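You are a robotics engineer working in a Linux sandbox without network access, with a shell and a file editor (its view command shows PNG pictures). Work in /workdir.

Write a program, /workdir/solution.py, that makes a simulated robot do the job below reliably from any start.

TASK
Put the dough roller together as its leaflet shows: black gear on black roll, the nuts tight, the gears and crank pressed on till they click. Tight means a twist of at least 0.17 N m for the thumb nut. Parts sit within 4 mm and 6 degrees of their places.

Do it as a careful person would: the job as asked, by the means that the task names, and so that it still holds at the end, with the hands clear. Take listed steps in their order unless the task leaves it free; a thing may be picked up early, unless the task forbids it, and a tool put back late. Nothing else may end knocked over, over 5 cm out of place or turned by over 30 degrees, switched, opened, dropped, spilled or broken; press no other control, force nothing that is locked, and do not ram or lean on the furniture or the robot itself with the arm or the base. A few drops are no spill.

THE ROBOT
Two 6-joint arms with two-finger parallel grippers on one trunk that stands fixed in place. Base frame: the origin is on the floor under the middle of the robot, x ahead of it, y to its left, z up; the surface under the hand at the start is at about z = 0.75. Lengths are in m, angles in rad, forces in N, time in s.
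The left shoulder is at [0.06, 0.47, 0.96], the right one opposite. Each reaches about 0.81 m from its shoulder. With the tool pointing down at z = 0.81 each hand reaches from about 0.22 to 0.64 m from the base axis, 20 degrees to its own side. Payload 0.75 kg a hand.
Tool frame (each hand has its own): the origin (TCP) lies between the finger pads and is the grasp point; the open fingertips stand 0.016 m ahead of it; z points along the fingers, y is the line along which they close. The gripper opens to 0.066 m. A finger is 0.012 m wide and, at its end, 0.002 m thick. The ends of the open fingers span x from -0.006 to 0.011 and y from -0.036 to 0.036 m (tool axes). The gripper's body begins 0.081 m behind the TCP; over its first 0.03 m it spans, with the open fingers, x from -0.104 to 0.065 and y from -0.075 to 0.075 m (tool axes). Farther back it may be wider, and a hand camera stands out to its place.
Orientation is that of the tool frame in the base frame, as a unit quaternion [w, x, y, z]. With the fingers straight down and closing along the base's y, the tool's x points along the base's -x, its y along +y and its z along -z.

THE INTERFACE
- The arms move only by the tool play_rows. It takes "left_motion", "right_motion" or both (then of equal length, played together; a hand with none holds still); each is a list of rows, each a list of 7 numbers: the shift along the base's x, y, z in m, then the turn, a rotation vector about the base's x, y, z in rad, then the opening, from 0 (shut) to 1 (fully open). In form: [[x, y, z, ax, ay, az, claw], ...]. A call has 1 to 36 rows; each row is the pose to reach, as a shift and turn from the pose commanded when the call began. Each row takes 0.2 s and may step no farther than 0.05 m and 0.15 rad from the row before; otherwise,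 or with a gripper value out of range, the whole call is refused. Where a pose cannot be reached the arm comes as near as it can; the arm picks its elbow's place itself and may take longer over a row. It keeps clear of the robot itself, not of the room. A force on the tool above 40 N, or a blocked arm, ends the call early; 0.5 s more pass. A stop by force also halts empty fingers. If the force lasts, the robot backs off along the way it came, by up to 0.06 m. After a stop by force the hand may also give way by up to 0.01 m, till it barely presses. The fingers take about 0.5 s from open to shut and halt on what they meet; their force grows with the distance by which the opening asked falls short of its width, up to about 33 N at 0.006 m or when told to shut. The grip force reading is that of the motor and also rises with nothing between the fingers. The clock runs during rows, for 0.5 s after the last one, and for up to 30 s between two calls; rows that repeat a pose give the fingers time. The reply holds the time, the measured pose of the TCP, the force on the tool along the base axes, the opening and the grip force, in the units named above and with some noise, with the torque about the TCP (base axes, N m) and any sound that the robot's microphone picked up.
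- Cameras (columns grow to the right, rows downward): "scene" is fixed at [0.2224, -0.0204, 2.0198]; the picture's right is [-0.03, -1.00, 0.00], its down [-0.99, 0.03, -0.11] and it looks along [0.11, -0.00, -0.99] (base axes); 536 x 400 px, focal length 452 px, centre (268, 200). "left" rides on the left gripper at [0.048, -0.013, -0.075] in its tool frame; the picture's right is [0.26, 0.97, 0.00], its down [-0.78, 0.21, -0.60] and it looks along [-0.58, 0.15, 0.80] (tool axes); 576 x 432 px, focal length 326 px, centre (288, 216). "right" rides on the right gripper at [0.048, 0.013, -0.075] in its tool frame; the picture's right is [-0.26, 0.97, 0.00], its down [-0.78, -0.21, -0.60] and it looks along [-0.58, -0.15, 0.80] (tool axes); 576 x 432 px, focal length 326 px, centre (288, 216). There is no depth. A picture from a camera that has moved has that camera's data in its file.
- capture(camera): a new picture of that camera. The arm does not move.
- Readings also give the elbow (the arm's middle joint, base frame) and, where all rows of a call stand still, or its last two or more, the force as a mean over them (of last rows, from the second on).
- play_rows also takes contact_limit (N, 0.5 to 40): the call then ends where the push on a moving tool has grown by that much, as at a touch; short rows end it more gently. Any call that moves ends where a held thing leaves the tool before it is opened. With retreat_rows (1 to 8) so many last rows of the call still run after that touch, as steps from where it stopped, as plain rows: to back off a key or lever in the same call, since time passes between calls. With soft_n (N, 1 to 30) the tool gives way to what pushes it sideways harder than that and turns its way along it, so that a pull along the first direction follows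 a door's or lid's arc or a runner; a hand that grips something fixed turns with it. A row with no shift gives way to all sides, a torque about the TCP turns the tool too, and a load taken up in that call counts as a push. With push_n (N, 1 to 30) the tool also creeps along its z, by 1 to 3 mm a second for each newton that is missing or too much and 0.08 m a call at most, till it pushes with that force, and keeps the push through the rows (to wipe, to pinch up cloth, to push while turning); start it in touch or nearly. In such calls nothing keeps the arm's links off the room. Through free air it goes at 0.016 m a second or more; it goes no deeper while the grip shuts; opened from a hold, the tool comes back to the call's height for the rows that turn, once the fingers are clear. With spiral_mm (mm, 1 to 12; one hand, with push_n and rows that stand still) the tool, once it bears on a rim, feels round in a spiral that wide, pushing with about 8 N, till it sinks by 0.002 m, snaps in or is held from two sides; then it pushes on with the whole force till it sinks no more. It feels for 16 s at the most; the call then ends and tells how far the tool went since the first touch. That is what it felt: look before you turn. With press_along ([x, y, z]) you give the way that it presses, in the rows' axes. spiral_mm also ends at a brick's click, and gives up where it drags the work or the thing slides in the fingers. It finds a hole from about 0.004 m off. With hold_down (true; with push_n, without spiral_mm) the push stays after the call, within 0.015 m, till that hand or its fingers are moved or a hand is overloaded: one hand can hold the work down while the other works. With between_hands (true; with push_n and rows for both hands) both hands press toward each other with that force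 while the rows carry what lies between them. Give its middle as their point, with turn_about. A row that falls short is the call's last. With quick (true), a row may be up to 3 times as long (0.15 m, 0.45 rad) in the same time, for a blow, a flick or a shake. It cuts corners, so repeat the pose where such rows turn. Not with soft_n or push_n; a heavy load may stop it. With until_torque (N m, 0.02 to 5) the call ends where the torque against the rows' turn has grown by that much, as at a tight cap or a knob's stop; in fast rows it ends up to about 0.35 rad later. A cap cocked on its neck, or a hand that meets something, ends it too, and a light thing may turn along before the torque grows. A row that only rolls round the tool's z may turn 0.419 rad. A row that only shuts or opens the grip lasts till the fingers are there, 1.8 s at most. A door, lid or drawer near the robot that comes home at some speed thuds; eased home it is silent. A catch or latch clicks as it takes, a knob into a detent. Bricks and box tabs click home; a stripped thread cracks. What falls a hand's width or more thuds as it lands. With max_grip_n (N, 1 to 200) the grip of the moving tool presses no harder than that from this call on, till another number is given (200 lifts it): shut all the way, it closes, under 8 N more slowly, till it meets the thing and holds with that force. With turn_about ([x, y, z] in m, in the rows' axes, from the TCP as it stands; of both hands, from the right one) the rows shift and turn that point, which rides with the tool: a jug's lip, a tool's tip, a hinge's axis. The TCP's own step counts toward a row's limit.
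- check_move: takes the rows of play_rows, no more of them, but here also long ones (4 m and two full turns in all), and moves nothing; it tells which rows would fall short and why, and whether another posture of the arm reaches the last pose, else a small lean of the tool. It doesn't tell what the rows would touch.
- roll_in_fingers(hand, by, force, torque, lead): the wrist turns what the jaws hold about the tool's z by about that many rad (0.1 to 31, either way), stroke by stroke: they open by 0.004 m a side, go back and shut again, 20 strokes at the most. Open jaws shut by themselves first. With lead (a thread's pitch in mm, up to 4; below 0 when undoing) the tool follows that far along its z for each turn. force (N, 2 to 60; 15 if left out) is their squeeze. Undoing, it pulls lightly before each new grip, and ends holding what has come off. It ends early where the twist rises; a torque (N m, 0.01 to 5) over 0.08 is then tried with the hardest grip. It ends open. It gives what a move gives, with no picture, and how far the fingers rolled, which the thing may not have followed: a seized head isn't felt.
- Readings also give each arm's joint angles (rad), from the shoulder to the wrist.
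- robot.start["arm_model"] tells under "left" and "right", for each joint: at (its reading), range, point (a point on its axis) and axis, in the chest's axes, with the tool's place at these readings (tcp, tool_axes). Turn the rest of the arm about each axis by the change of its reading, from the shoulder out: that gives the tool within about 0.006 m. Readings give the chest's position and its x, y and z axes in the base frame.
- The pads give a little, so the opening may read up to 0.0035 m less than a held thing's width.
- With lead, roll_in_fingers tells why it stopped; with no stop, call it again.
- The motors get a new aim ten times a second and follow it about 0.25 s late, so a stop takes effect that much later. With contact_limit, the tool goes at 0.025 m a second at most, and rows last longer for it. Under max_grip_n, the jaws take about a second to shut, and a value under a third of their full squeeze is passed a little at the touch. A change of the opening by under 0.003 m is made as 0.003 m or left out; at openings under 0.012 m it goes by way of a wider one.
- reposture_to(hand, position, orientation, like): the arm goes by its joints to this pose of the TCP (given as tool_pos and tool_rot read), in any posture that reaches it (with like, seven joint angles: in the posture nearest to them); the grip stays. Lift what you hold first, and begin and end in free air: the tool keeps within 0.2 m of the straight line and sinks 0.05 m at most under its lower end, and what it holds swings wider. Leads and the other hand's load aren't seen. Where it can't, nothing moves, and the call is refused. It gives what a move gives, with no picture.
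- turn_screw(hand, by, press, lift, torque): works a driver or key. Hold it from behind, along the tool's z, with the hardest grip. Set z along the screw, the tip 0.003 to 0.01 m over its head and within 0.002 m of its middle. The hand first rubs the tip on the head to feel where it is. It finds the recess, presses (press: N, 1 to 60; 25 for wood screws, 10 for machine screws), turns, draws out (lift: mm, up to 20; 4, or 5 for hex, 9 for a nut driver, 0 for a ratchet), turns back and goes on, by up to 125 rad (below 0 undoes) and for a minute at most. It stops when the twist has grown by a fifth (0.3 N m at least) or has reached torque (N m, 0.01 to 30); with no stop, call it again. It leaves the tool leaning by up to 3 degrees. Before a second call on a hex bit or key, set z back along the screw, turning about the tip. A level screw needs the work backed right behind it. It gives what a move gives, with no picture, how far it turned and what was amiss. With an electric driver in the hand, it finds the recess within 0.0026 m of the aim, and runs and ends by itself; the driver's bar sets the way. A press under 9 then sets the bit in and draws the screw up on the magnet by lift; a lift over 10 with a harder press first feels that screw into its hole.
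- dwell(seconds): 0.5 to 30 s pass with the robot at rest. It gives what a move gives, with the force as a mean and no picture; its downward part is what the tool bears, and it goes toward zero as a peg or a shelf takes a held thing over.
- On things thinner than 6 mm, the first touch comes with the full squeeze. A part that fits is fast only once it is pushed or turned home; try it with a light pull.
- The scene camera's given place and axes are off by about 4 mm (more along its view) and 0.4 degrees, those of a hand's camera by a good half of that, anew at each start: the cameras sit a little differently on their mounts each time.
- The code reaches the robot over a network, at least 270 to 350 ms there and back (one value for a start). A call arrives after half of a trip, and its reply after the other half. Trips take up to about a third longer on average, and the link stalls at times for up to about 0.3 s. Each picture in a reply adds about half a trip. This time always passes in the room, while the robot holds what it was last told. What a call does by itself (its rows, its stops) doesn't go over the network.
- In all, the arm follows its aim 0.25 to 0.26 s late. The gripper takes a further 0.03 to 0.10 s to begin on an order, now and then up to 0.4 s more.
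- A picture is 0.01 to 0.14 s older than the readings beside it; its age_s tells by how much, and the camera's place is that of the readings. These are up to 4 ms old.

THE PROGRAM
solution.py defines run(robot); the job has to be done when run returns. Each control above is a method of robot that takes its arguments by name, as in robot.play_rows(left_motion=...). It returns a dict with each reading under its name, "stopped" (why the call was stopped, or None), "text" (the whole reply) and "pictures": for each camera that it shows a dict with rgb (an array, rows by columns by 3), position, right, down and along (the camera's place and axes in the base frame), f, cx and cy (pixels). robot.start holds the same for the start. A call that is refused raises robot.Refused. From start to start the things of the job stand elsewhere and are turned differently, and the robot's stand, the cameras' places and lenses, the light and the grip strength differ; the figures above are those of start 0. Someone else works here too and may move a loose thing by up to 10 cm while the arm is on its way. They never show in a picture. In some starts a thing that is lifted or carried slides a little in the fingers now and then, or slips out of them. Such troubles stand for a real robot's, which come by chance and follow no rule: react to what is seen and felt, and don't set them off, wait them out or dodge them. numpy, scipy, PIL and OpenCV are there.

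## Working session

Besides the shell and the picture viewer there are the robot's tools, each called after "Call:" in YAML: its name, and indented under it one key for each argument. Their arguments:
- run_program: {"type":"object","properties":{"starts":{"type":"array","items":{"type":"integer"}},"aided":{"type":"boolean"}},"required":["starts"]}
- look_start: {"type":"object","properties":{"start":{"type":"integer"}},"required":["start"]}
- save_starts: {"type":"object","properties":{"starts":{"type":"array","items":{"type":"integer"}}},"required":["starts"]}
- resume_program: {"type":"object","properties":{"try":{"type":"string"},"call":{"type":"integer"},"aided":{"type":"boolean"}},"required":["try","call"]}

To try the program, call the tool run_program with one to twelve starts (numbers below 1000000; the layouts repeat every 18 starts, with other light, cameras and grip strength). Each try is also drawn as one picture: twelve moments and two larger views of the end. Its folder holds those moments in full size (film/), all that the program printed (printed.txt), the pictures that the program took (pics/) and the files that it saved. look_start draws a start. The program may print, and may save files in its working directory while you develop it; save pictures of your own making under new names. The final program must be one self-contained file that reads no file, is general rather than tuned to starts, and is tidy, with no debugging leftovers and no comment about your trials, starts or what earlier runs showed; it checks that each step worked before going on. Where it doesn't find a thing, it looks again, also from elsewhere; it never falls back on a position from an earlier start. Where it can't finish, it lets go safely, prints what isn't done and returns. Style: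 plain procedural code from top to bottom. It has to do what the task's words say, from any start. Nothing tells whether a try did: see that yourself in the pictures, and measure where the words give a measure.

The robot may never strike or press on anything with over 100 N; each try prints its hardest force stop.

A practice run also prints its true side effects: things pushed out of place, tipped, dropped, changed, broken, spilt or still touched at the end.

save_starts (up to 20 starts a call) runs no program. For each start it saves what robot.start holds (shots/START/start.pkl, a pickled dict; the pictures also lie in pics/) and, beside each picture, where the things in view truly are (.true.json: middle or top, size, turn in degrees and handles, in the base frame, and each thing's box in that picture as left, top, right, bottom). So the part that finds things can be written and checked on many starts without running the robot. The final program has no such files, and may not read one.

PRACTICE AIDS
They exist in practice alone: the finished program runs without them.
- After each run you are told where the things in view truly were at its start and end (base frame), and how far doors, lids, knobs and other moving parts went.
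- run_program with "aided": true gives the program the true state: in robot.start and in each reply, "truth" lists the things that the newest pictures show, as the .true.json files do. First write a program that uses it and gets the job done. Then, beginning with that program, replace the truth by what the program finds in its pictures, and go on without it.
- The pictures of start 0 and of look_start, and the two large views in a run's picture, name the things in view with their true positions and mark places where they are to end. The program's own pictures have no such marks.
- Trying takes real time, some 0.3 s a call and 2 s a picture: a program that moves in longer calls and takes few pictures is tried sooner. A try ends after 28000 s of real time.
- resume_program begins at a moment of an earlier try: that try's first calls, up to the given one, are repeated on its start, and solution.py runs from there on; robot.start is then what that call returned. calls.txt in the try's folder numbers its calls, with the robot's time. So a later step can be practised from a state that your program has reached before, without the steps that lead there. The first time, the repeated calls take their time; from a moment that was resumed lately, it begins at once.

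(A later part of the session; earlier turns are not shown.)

```bash
cd /workdir && wc -l src/*.py && cat src/10_geom.py src/30_kinematics.py src/45_calibration.py
```

```text
   174 src/10_geom.py
    96 src/20_parts.py
   119 src/30_kinematics.py
   336 src/40_vision.py
    79 src/45_calibration.py
   236 src/50_finding.py
   134 src/55_clearance.py
   212 src/60_moving.py
   185 src/65_survey.py
    84 src/70_grasps.py
   166 src/72_planning.py
   222 src/75_handling.py
   252 src/80_fitting.py
   140 src/85_frame.py
   142 src/90_job.py
  2577 total
import numpy as np
import cv2
from scipy.spatial import cKDTree
from scipy.spatial.transform import Rotation

MM = 0.001
EX, EY, EZ = np.eye(3)


# ---------------------------------------------------------------- poses (4 x 4 matrices)

def turn(vector):
    return cv2.Rodrigues(np.array(vector, float))[0]


def turn_vector(R):
    return Rotation.from_matrix(R).as_rotvec()


def pose(p=(0, 0, 0), R=np.eye(3)):
    T = np.eye(4)
    T[:3, :3], T[:3, 3] = R, p
    return T


def inv(T):
    return pose(-T[:3, :3].T @ T[:3, 3], T[:3, :3].T)


def apply(T, points):
    return np.asarray(points) @ T[:3, :3].T + T[:3, 3]


def shifted(T, shift):
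    return pose(T[:3, 3] + shift, T[:3, :3])


def nudged(T, step, about=None):
    """T shifted by step[:3] and turned by step[3:] (base axes) about a point, by default its origin."""
    about = T[:3, 3] if about is None else about
    R = turn(step[3:])
    return pose(about + step[:3] + R @ (T[:3, 3] - about), R @ T[:3, :3])


def difference(A, B):
    """The step that nudges B into A."""
    return np.r_[A[:3, 3] - B[:3, 3], turn_vector(A[:3, :3] @ B[:3, :3].T)]


def norm(v):
    return np.linalg.norm(v, axis=-1)


def unit(v):
    v = np.asarray(v, float)
    return v / np.maximum(norm(v), 1e-12)[..., None]


# ---------------------------------------------------------------- shapes: unions of convex solids, drawn in mm

def prism(axis, outline, start, end, end_outline=None):
    """A convex outline, given in the two other coordinates, drawn out along an axis."""
    ends = (outline, start), (outline if end_outline is None else end_outline, end)
    return np.array([np.insert(np.array(o, float), axis, level, axis=1) for o, level in ends]) * MM


def box(x0, x1, y0, y1, z0, z1):
    return prism(2, [(x0, y0), (x1, y0), (x1, y1), (x0, y1)], z0, z1)


def circle(radius, centre=(0, 0), sides=24):
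    a = (np.arange(sides) + 0.5) * 2 * np.pi / sides
    return np.c_[np.cos(a), np.sin(a)] * radius * (1 + (np.pi / sides) ** 2 / 3) + centre


def rod(axis, radius, start, end, centre=(0, 0), end_radius=None, sides=24):
    return prism(axis, circle(radius, centre, sides), start, end, circle(end_radius or radius, centre, sides))


def mirrored(solids, *axes):
    for axis in axes:
        solids = solids + [s * (1 - 2 * np.eye(3)[axis]) for s in solids]
    return solids


def faces_of(solid):
    """Outward planes (normal, offset) of a solid: its sides, then its two ends."""
    A, B = solid
    normals = np.cross(np.roll(A, -1, 0) - A + np.roll(B, -1, 0) - B, B - A)
    ends = [np.cross(E - E.mean(0), np.roll(E, -1, 0) - E.mean(0)).sum(0) for E in solid]
    normals, points = unit(np.vstack([normals * 1e6, np.array(ends) * 1e6])), np.vstack([A, A[0], B[0]])
    normals *= np.sign(np.sum(normals * (points - solid.mean((0, 1))), 1))[:, None]
    return np.c_[normals, np.sum(normals * points, 1)]


def depth_outside(shape, points):
    """About how far points (in the shape's own axes) lie outside it; negative inside."""
    heights = points @ shape['planes'][:, :3].T - shape['planes'][:, 3]
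    return np.maximum.reduceat(heights, shape['starts'], axis=1).min(1)


def make_shape(solids, spacing, holes=(), colours='steel'):
    """Planes, visible edge samples and surface samples of a union of solids.

    holes are (axis, radius, level, centre, facing): round openings that only show as outlines."""
    faces = [faces_of(s) for s in solids]
    colours = [colours] * len(solids) if isinstance(colours, str) else colours
    shape = dict(solids=solids, planes=np.vstack(faces), starts=np.cumsum([0] + [len(f) for f in faces[:-1]]))
    edges, skin = [], []
    for index, (solid, planes) in enumerate(zip(solids, faces)):
        n, corners = solid.shape[1], solid.reshape(-1, 3)
        for i in range(n):
            j = (i + 1) % n
            for a, b, f, g in ((i, j, i, n), (n + i, n + j, i, n + 1), (j, n + j, i, j)):
                length = norm(corners[b] - corners[a]) / (spacing * MM)
                count = int(length + (i * 0.618) % 1)
                for t in (np.arange(count) + 0.5) / max(count, 1):
                    edges.append(np.r_[corners[a] + t * (corners[b] - corners[a]), unit(corners[b] - corners[a]),
                                       planes[f, :3], planes[g, :3], index, a, b, t])
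            skin += [np.r_[p, planes[i, :3], index] for p in spread(corners[[i, j, n + j, n + i]], spacing)]
        for end in (0, 1):
            skin += [np.r_[p, planes[n + end, :3], index] for p in spread(solid[end], spacing)]
    edges, skin = np.array(edges), np.array(skin)
    u = edges[:, 6:9]
    v = np.cross(edges[:, 3:6], u)
    around = [edges[:, :3] + 0.3 * MM * (np.cos(a) * u + np.sin(a) * v) for a in (np.arange(24) + 0.3) * np.pi / 12]
    filled = np.sum([depth_outside(shape, p) < 0 for p in around], 0)
    smooth = np.sum(edges[:, 6:9] * edges[:, 9:12], 1) > 0.85
    keep = np.where(smooth, filled <= 12, (filled != 12) & (filled < 23))
    edges = np.c_[edges, np.where(smooth, 0, np.where(filled < 12, 1, 2))][keep]
    for axis, radius, level, centre, facing in holes:
        rim = rod(axis, radius, level, level, centre, sides=max(10, int(9 * radius / spacing)))[0]
        for p, t in zip(rim, unit(np.roll(rim, -1, 0) - np.roll(rim, 1, 0))):
            edges = np.vstack([edges, np.r_[p, t, np.tile(np.eye(3)[axis] * facing, 2), -1, 0, 0, 0, 1]])
    skin = skin[depth_outside(shape, skin[:, :3] + 0.2 * MM * skin[:, 3:6]) > 0]
    corners = np.vstack([s.reshape(-1, 3) for s in solids])
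    shape.update(edge=edges[:, :3], tangent=edges[:, 3:6], sides=edges[:, 6:12].reshape(-1, 2, 3), kind=edges[:, 16],
                 source=edges[:, 12:16], skin=skin[:, :3], normal=skin[:, 3:6], corners=corners,
                 colour=np.array(colours)[skin[:, 6].astype(int)], middle=(corners.min(0) + corners.max(0)) / 2)
    shape['radius'] = norm(corners - shape['middle']).max()
    return shape


def spread(polygon, spacing):
    """Evenly spread points in a convex polygon."""
    a, b, c = polygon[0], polygon[1:-1], polygon[2:]
    areas = np.cumsum(norm(np.cross(b - a, c - a))) / 2
    count = int(areas[-1] / (1.5 * spacing * MM) ** 2 + (polygon.sum() * 7919) % 1)
    k = np.arange(count) + 0.5
    share = k / max(count, 1) * areas[-1]
    which = np.searchsorted(areas, share)
    before = np.r_[0, areas][which]
    r, s = np.sqrt((k * 0.618034) % 1)[:, None], ((share - before) / (areas[which] - before + 1e-15))[:, None]
    return a + r * ((1 - s) * b[which] + s * c[which] - a)


def hidden(shape, points, eye):
    """Whether the shape stands between each point and the eye (all in the shape's own axes)."""
    normals = shape['planes'][:, :3].T.astype(np.float32)
    rays = (eye - points).astype(np.float32) @ normals
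    room = shape['planes'][:, 3].astype(np.float32) - 0.2 * MM - points.astype(np.float32) @ normals
    t = room / np.where(np.abs(rays) < 1e-9, 1e-9, rays)
    enter = np.maximum.reduceat(np.where(rays < -1e-9, t, 0), shape['starts'], axis=1)
    leave = np.minimum.reduceat(np.where(rays >= -1e-9, t, 1), shape['starts'], axis=1)
    return (np.maximum(enter, 0) < np.minimum(leave, 1)).any(1)


def visible_edges(shape, eye):
    """Indices of the edge samples seen from the eye, and which of them lie on an outline."""
    facing = np.einsum('nkj,nj->nk', shape['sides'], unit(eye - shape['edge'])) > 0
    outline = (facing[:, 0] != facing[:, 1]) & (shape['kind'] < 2)
    index = np.flatnonzero(outline | ((shape['kind'] > 0) & facing.any(1)))
    index = index[~hidden(shape, shape['edge'][index], eye)]
    return index, outline[index]


# ---------------------------------------------------------------- the arms' geometry

LOW = np.array([-3.054, -1.815, 0.196, -3.054, -1.832, -3.054])
HIGH = np.array([3.054, 1.2217, 3.106, 3.054, 2.199, 3.054])
LINKS = np.array([[0, 0, 0], [0.0595, 0, 0.3], [0, 0, 0.2], [0, 0, 0.1], [0, 0, 0.1048], [0, 0, 0.095]])
# Spread of what is calibrated: joint offsets, bending under load, play in the gears, and the tool's seat.
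CALIBRATION_SPREAD = np.r_[[0.03] * 6, 0.003, 0.003, 0.005, 0.02, 0.02, 0.02, [0.005] * 6, [0.0007] * 3, [0.004] * 3]
ARMS = {}


def turns(axis, angles):
    """Turns about one of the coordinate axes, for an array of angles."""
    R = np.zeros(np.shape(angles) + (3, 3))
    i, j = (axis + 1) % 3, (axis + 2) % 3
    R[..., axis, axis] = 1
    R[..., i, i] = R[..., j, j] = np.cos(angles)
    R[..., j, i] = np.sin(angles)
    R[..., i, j] = -R[..., j, i]
    return R


def poses(p, R):
    T = np.zeros(np.broadcast_shapes(np.shape(p)[:-1], np.shape(R)[:-2]) + (4, 4))
    T[..., :3, :3], T[..., :3, 3], T[..., 3, 3] = R, p, 1
    return T


def chain(arm, q):
    """The flange pose and the joints' places and axes, for joint angles of any array shape."""
    p, R, places, axes = np.zeros(q.shape[:-1] + (3,)) + arm['shoulder'], np.eye(3), [], []
    for j, axis in enumerate((2, 1, 1, 2, 1, 2)):
        sign = arm['side'] if axis == 2 else 1
        R = R @ turns(axis, sign * q[..., j])
        places.append(p)
        axes.append(sign * R[..., axis])
        p = p + R @ LINKS[j]
    return poses(p, R), np.stack(places, -2), np.stack(axes, -2)


def gravity_load(arm, q):
    """The torque that the arm's weight puts on each joint."""
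    T, P, A = chain(arm, q)
    masses = ((0.8, 0.35 * P[..., 1, :] + 0.65 * P[..., 2, :]), (0.3, P[..., 2:4, :].mean(-2)), (0.4, P[..., 3:5, :].mean(-2)),
              (0.1, P[..., 4:6, :].mean(-2)), (0.6, T[..., :3, :] @ (-0.01, 0, -0.11, 1)))
    load = np.zeros(q.shape)
    for last, (mass, centre) in enumerate(masses, 1):
        load += (np.arange(6) <= last) * np.sum(A * np.cross(centre[..., None, :] - P, -9.81 * mass * EZ), -1)
    return load


def joint_error(arm, q):
    """True joint angles less their readings."""
    x, load = arm['calibration'], gravity_load(arm, q)
    return x[:6] + x[6:12] * load + x[12:18] * np.tanh(load / 0.05)


def tool_seat(arm):
    return pose(arm['calibration'][18:21], turn(arm['calibration'][21:]))


def tool_pose(arm, q):
    """Where the tool truly is at these joint readings."""
    return chain(arm, q + joint_error(arm, q))[0] @ tool_seat(arm)


def postures(arm, tools):
    """Joint readings for tool poses, with the wrist bent either way: (n, 2, 6); NaN where out of reach."""
    T = np.reshape(tools, (-1, 4, 4)) @ inv(tool_seat(arm))
    wrist = T[:, :3, 3] - 0.1998 * T[:, :3, 2] - arm['shoulder']
    upper, fore, kink = np.hypot(0.0595, 0.3), 0.3, np.arctan2(0.0595, 0.3)
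    cosine = (norm(wrist) ** 2 - upper ** 2 - fore ** 2) / (2 * upper * fore)
    bend = np.arccos(np.clip(cosine, -1, 1))
    yaw = np.arctan2(wrist[:, 1], wrist[:, 0])
    lift = np.arctan2(norm(wrist[:, :2]), wrist[:, 2]) - np.arctan2(fore * np.sin(bend), upper + fore * np.cos(bend)) - kink
    M = np.swapaxes(turns(2, yaw) @ turns(1, lift + bend + kink), 1, 2) @ T[:, :3, :3]
    s = arm['side']
    q = np.stack([np.c_[s * yaw, lift, bend + kink, s * np.arctan2(k * M[:, 1, 2], k * M[:, 0, 2]),
                        k * np.arccos(np.clip(M[:, 2, 2], -1, 1)), s * np.arctan2(k * M[:, 2, 1], -k * M[:, 2, 0])] for k in (1, -1)], 1)
    q = q - joint_error(arm, q - joint_error(arm, q))
    q[(cosine > 0.995)[:, None] | np.any((q < LOW + 0.05) | (q > HIGH - (0.05, 0.012, 0.05, 0.05, 0.05, 0.05)), -1)] = np.nan
    return q


def jacobian(arm, q, point):
    """How a point that rides on the tool shifts and turns with each joint."""
    _, P, A = chain(arm, q)
    return np.c_[np.cross(A, point - P), A].T


def joints_at(arm, q, flange, spreads):
    """Joint readings, which come rounded, sharpened by the reading of the flange's pose."""
    T = chain(arm, q)[0]
    J = jacobian(arm, q, T[:3, 3]) / spreads[1:, None]
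    return q + np.linalg.solve(J.T @ J + np.eye(6) / spreads[0] ** 2, J.T @ (difference(flange, T) / spreads[1:]))


def camera_as_given(picture):
    u, _, v = np.linalg.svd(np.array([picture['right'], picture['down'], picture['along']]).T)
    return pose(picture['position'], u @ v)


def take_readings(reply):
    for hand, arm in ARMS.items():
        w, x, y, z = reply[hand + '_tool_rot']
        flange = pose(reply[hand + '_tool_pos'], Rotation.from_quat([x, y, z, w]).as_matrix())
        q = np.delete(reply[hand + '_joint angles'], 2)
        arm.update(q=joints_at(arm, q, flange, np.array([5e-4] + [5e-5] * 3 + [1e-3] * 3)), width=reply[hand + '_gripper_width'])


def set_up_arms(start):
    for hand, s in (('left', -1), ('right', 1)):
        u, _, v = np.linalg.svd([[-0.2565 * s, -0.7754, -0.577], [0.9665, -0.2055 * s, -0.1533 * s], [0, -0.597, 0.8022]])
        ARMS[hand] = dict(hand=hand, side=s, shoulder=np.array([0.06, -0.47 * s, 0.96]), calibration=np.zeros(24),
                          mount=pose((0.0476, 0.0128 * s, -0.0745), u @ v), held=None, aim=None, claw=1.0, trim=np.zeros((2, 6)))
    take_readings(start)
    for hand, arm in ARMS.items():
        arm['given mount'] = inv(chain(arm, arm['q'])[0]) @ camera_as_given(start['pictures'][hand])


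# ---------------------------------------------------------------- calibration

LYING_FLAT = [0.05, 0.05, 0.3 * MM, 0.0005, 0.0005, 0.3]


def find_mount(arm, views):
    """Finds where the camera sits on its gripper, from the outline of the fingers in the mean of some pictures."""
    tips = make_shape(mirrored([KINDS['finger']['solids'][0] + EY * views[0]['width'] / 2], 1), 1)
    image = np.mean([view['image'] for view in views], 0, np.float32)
    view = dict(views[0], image=image, T=arm['mount'], free=np.full(views[0]['size'], 255, np.uint8), spread=(1e-5, 1e-4), blur=0.01)
    view['free'][260:] = view['free'][:, :4] = view['free'][:, -4:] = 0
    index, outline = edges_in_view(view, tips, np.eye(4), ())
    index = index[outline & (tips['edge'][index, 2] > -0.028)]
    edge, eye = tips['edge'][index], arm['mount'][:3, 3]
    outward = unit(np.cross(tips['tangent'][index], eye - edge)) * 0.7 * MM
    outward *= np.sign(np.sum(outward * tips['sides'][index].sum(1), 1))[:, None]
    shifts = (np.indices((13, 9, 13)).reshape(3, -1).T - (6, 4, 6)) * 1.2 * MM
    outside, inside = (pixels(image.mean(2), project(view, edge + s * outward + shifts[:, None])[0]) for s in (1, -1))
    contrast = np.mean(np.clip(outside - inside, -30, 30) * (inside > 0), 1)
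    found = fit([view], tips, pose(shifts[contrast.argmax()]), belief([0.003] * 3 + [0.003] * 3), (6, 4, 3, 2))
    arm['mount'] = inv(found['T']) @ arm['mount']
    for view in views:
        place_view(view)


def sightings_of(thing, views, found, least=0.3):
    return [dict(thing=thing, view=view, in_camera=inv(view['T']) @ seen, information=information)
            for view, seen, information, edges, count in zip(views, found['seen'], found['informations'], found['edges'], found['counts'])
            if edges > least and count > 25]


def calibrate(sightings, views):
    """Adjusts both arms' errors, the scene camera and the landmarks' poses till all sightings agree."""
    landmarks = list({id(s['thing']): s['thing'] for s in sightings}.values())
    slots = {id(thing): 54 + 6 * k for k, thing in enumerate(landmarks)}
    for tolerance in (1e5, 1e3, 100, 20, 10, 10):
        spreads = np.r_[CALIBRATION_SPREAD, CALIBRATION_SPREAD, 0.004, 0.004, 0.008, [0.007] * 3, LYING_FLAT * len(landmarks)]
        levels = [np.r_[0, 0, t['T'][2, 3] - TABLE_Z, np.cross(EZ, t['T'][:3, 2])] for t in landmarks]
        H = np.diag(spreads ** -2)
        g = -H @ np.concatenate([ARMS['left']['calibration'], ARMS['right']['calibration'], SCENE_CALIBRATION] + levels)
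        for s in sightings:
            view, arm, J = s['view'], s['view']['arm'], np.zeros((6, len(g)))
            if arm:
                q = view['joints'][arm['hand']]
                tool, load = tool_pose(arm, q), gravity_load(arm, q)
                seen = tool @ arm['mount'] @ s['in_camera']
                by_joint, first = jacobian(arm, q + joint_error(arm, q), seen[:3, 3]), 12 + 12 * arm['side']
                J[:, first:first + 24] = np.c_[by_joint, by_joint * load, by_joint * np.tanh(load / 0.05),
                                               lever(tool[:3, 3], seen[:3, 3]) @ np.kron(np.eye(2), tool[:3, :3])]
            else:
                seen = nudged(view['given'], SCENE_CALIBRATION) @ s['in_camera']
                J[:, 48:54] = lever(view['T'][:3, 3], seen[:3, 3])
            J[:, slots[id(s['thing'])] + np.arange(6)] = -np.eye(6)
            gap = difference(s['thing']['T'], seen)
            W = s['information'] @ np.linalg.inv(np.eye(6) + camera_doubt(view, seen[:3, 3]) @ s['information'])
            s['misfit'] = gap @ W @ gap
            W /= 1 + s['misfit'] / tolerance
            H += J.T @ W @ J
            g += J.T @ W @ gap
        x = np.linalg.solve(H, g)
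        ARMS['left']['calibration'] += x[:24]
        ARMS['right']['calibration'] += x[24:48]
        SCENE_CALIBRATION[:] += x[48:54]
        for thing in landmarks:
            thing['T'] = nudged(thing['T'], x[slots[id(thing)]:][:6])
    for view in views:
        place_view(view)


def sight_frame(frame, view):
    """Finds the frame in a picture whose camera's pose is only roughly known."""
    eye, middle = view['T'][:3, 3], apply(frame['T'], frame['shape']['middle'])
    guesses = np.array([nudged(frame['T'], np.r_[(middle - eye) * farther, unit(middle - eye) * roll], middle)
                        for roll in np.linspace(-0.15, 0.15, 9) for farther in (-0.08, -0.04, 0, 0.04, 0.08)])
    fits = [fit([view], frame['shape'], T, belief([0.02] * 3 + [0.06] * 3), (9, 7, 5, 4, 3, 2))
            for _, T in scan(view, frame['shape'], guesses, 0.08, 3)]
    return sightings_of(frame, [view], max(fits, key=lambda found: found['edges'][0]))
```

```bash
cd /workdir && cat src/60_moving.py
```

```text
# ---------------------------------------------------------------- moving the arms
# The joints sag under load and stick within a band of friction. Each move aims past its goal by both, and ends with the
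# aim back in the middle of the band, so that the arm stays put. What is still missing is learnt as it goes.

SAG = np.array([0, 3.5, 2.2, 12.6, 3.9, 3.4]) * 1e-3
BAND = np.array([2.6, 11, 4, 2.3, 2.6, 2.2]) * 1e-3
BAND_PER_LOAD = np.array([0, 1.23, 0.72, 0.6, 1.5, 0]) * 1e-3
LINK = {}
SOUNDS = []


class Setback(Exception):
    """Something did not go as planned; the step is to be tried again."""


def call(control, **arguments):
    reply = getattr(LINK['robot'], control)(**arguments)
    take_readings(reply)
    SOUNDS.extend(line for line in reply['text'].split('heard:')[1:])
    return reply


def look(camera):
    return make_view(camera, LINK['robot'].capture(camera=camera)['pictures'][camera])


def tool_of(arm):
    return tool_pose(arm, arm['q'])


def resting_aim(arm, q):
    return q - SAG * gravity_load(arm, q) + arm['trim'].mean(0)


def reposture(arm, aim):
    """Sends the arm by its joints, which also makes its commanded pose known. Returns whether it agreed to go."""
    T = chain(arm, aim)[0]
    x, y, z, w = Rotation.from_matrix(T[:3, :3]).as_quat().tolist()
    try:
        reply = call('reposture_to', hand=arm['hand'], position=T[:3, 3].tolist(), orientation=[w, x, y, z], like=np.insert(aim, 2, 0).tolist())
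    except LINK['robot'].Refused:
        return False
    arm['aim'] = None if reply['stopped'] else aim
    if reply['stopped']:
        raise Setback(f"stopped: {reply['stopped']}")
    return True


def take_aim(arm):
    """Makes sure that the arm's commanded pose is known; failing all else, it is taken to be where the arm rests."""
    if arm['aim'] is None and not reposture(arm, resting_aim(arm, arm['q'])):
        arm['aim'] = resting_aim(arm, arm['q'])


def play(aims, **options):
    """Plays lists of joint aims, one list of equal length for each hand that is to move."""
    for hand in aims:
        take_aim(ARMS[hand])
    hands = list(aims)
    both = np.stack([np.vstack([ARMS[hand]['aim'], aims[hand]]) for hand in hands], 1)
    flanges = np.stack([chain(ARMS[hand], both[:, k])[0] for k, hand in enumerate(hands)], 1)
    rows = []
    for k in range(1, len(both)):
        steps = np.array([difference(a, b) for a, b in zip(flanges[k], flanges[k - 1])])
        pieces = int(max(norm(steps[:, :3]).max() / 0.045, norm(steps[:, 3:]).max() / 0.14)) + 1
        rows += list(np.linspace(both[k - 1], both[k], pieces + 1)[1:])
    for first in range(0, len(rows), 36):
        motions = {}
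        for k, hand in enumerate(hands):
            arm, part = ARMS[hand], np.array(rows[first:first + 36])[:, k]
            origin = chain(arm, arm['aim'])[0]
            motions[hand + '_motion'] = [difference(T, origin).tolist() + [arm['claw']] for T in chain(arm, part)[0]]
            arm['aim'] = part[-1]
        reply = call('play_rows', **motions, **options)
        if reply['stopped'] or 'short' in reply['text']:
            for hand in hands:
                ARMS[hand]['aim'] = None
            break
    return reply


def aims_along(arm, qs, hold=2, rest=True):
    """The aims that take the joints through these angles, and the way that each joint goes last."""
    qs = np.reshape(qs, (-1, 6))
    steps = np.diff(np.vstack([arm['q'], qs]), axis=0)
    ways = np.clip(steps * np.sqrt(len(qs)) / 0.0008, -1, 1)
    band = BAND + BAND_PER_LOAD * np.abs(gravity_load(arm, qs)) + (arm['trim'][1] - arm['trim'][0]) / 2
    aims = resting_aim(arm, qs) + 0.9 * ways * band
    return np.vstack([aims] + [aims[-1]] * hold + [resting_aim(arm, qs[-1])] * rest), ways[-1]


def follow(arm, qs, learning=0.0, hold=2, **options):
    """Moves through some postures, one a row."""
    aims, ways = aims_along(arm, qs, hold)
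    reply = play({arm['hand']: aims}, **options)
    if reply['stopped']:
        raise Setback(f"stopped: {reply['stopped']}")
    missing = np.clip(np.reshape(qs, (-1, 6))[-1] - arm['q'], -0.008, 0.008)
    arm['trim'] = np.clip(arm['trim'] + learning * missing * np.array([np.clip(-ways, 0, 1), np.clip(ways, 0, 1)]) ** 2, -0.02, 0.02)
    return reply


def nearest_posture(arm, tool, like):
    options = postures(arm, tool)[0]
    distances = np.nan_to_num(np.abs(options - like).max(1), nan=9)
    if distances.min() > 0.9:
        raise Setback('out of reach')
    return options[distances.argmin()]


def straight(arm, tool, step, start=None):
    """Postures along the straight way to a tool pose."""
    q = arm['q'] if start is None else start
    origin = tool_pose(arm, q)
    change, qs = difference(tool, origin), []
    count = int(max(norm(change[:3]), 0.15 * norm(change[3:])) / step) + 1
    for share in np.arange(1, count + 1) / count:
        q = nearest_posture(arm, nudged(origin, change * share), q)
        qs.append(q)
    return np.array(qs)


def miss(arm, tool):
    gap = difference(tool, tool_of(arm))
    return max(norm(gap[:3]), 0.08 * norm(gap[3:]))


def glide(arm, tool, step=0.012, within=None):
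    """Moves the tool straight through free air and, if asked, corrects till it is within so much of the pose."""
    follow(arm, straight(arm, tool, step), 0.3)
    for _ in range(4):
        if within is None or miss(arm, tool) < within:
            break
        follow(arm, straight(arm, tool, step), 0.5)


def line_up(arm, tool, point, way, size, within=0.4 * MM):
    """Corrects the tool's pose so that a point riding on it lies true across the way. The light joints, which step more
    finely than the shoulder and the elbow, do it alone where they can."""
    along = np.outer(way, way)
    weights = np.block([[np.eye(3) - 0.8 * along, 0 * along], [0 * along, size * (0.35 * np.eye(3) + 0.65 * along)]])
    for attempt in range(8):
        now = tool_of(arm)
        gap = weights @ lever(now[:3, 3], point) @ difference(tool, now)
        if norm(gap) < within * (1 + 0.1 * attempt):
            break
        for joints in ([0, 3, 4, 5], range(6)):
            J, step = (weights @ jacobian(arm, arm['q'], point))[:, joints], np.zeros(6)
            step[joints] = np.linalg.solve(J.T @ J + 1e-4 * np.eye(len(joints)), J.T @ gap)
            if norm(gap - J @ step[joints]) < 0.8 * within:
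                break
        follow(arm, arm['q'] + step, 0.4)
    note('  line_up', attempt, round(norm(gap) * 1000, 2))  #dev


def run_along(arm, corners):
    """Plays a way between postures in rows, with a gentle start and end. Returns whether the arm got there."""
    qs = np.vstack([joint_line(a, b, 0.02)[1:] for a, b in zip([arm['q']] + corners, corners)])
    tools = chain(arm, np.vstack([arm['q'], qs]))[0]
    lengths = np.maximum.reduce([norm(np.diff(tools[:, :3, 3], axis=0)) / 0.036, np.abs(np.diff(np.vstack([arm['q'], qs]), axis=0)).max(1) / 0.14,
                                 np.linalg.norm(np.diff(tools[:, :3, :3], axis=0), axis=(1, 2)) / 0.18])
    progress = np.cumsum(lengths / np.clip(np.minimum(np.cumsum(lengths), np.cumsum(lengths[::-1])[::-1]) / 2 + 0.3, 0, 1))
    qs = qs[np.unique(np.r_[np.searchsorted(progress, np.arange(1, progress[-1])), len(qs) - 1])]
    stretched = np.abs(qs[:, 4]) < 0.2
    for part in np.split(np.arange(len(qs)), np.flatnonzero(np.diff(stretched)) + 1):
        last = qs[min(part[-1] + stretched[part[0]], len(qs) - 1)]
        if not (stretched[part[0]] and reposture(arm, resting_aim(arm, last))):
            follow(arm, np.vstack([qs[part[:-1]], last]), hold=1)
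        if np.abs(arm['q'] - last).max() > 0.06:
            return False
    return True


def travel(arm, goal):
    """Takes the arm through free air to a posture: in rows or, where they fall short, by its joints."""
    arm['trim'] *= 0.7
    for in_rows in (True, False):
        corners = route(arm, goal, max(arm['width'], arm['claw'] * OPEN))
        if corners is None:
            raise Setback('no free way')
        if in_rows and run_along(arm, corners):
            return
    for a, b in zip([arm['q']] + corners, corners):
        if not all(reposture(arm, resting_aim(arm, q)) for q in joint_line(a, b, 0.5)[1:]):
            raise Setback('the arm finds no way')


def spin(arm, angle, **options):
    """Rolls the tool about its own z with the last joint alone."""
    take_aim(arm)
    axis = chain(arm, arm['aim'])[0][:3, 2]
    rows = [[0, 0, 0] + (axis * a).tolist() + [arm['claw']] for a in np.linspace(0, angle, int(abs(angle) / 0.41) + 2)[1:]]
    reply = call('play_rows', **{arm['hand'] + '_motion': rows}, **options)
    arm['aim'] = None if reply['stopped'] or 'short' in reply['text'] else arm['aim'] + np.eye(6)[5] * angle * arm['side']
    return reply


def set_fingers(arm, width, rows=1, **options):
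    arm['claw'] = float(np.clip(width / OPEN, 0, 1))
    take_aim(arm)
    return play({arm['hand']: [arm['aim']] * rows}, **options)


def parking_posture(arm):
    return postures(arm, pose((0.24, -0.44 * arm['side'], 1.1), np.diag([-1.0, 1, -1])))[0, 0]


def park(arm):
    if not arm['held'] and np.abs(arm['q'] - parking_posture(arm)).max() > 0.2:
        travel(arm, parking_posture(arm))
```

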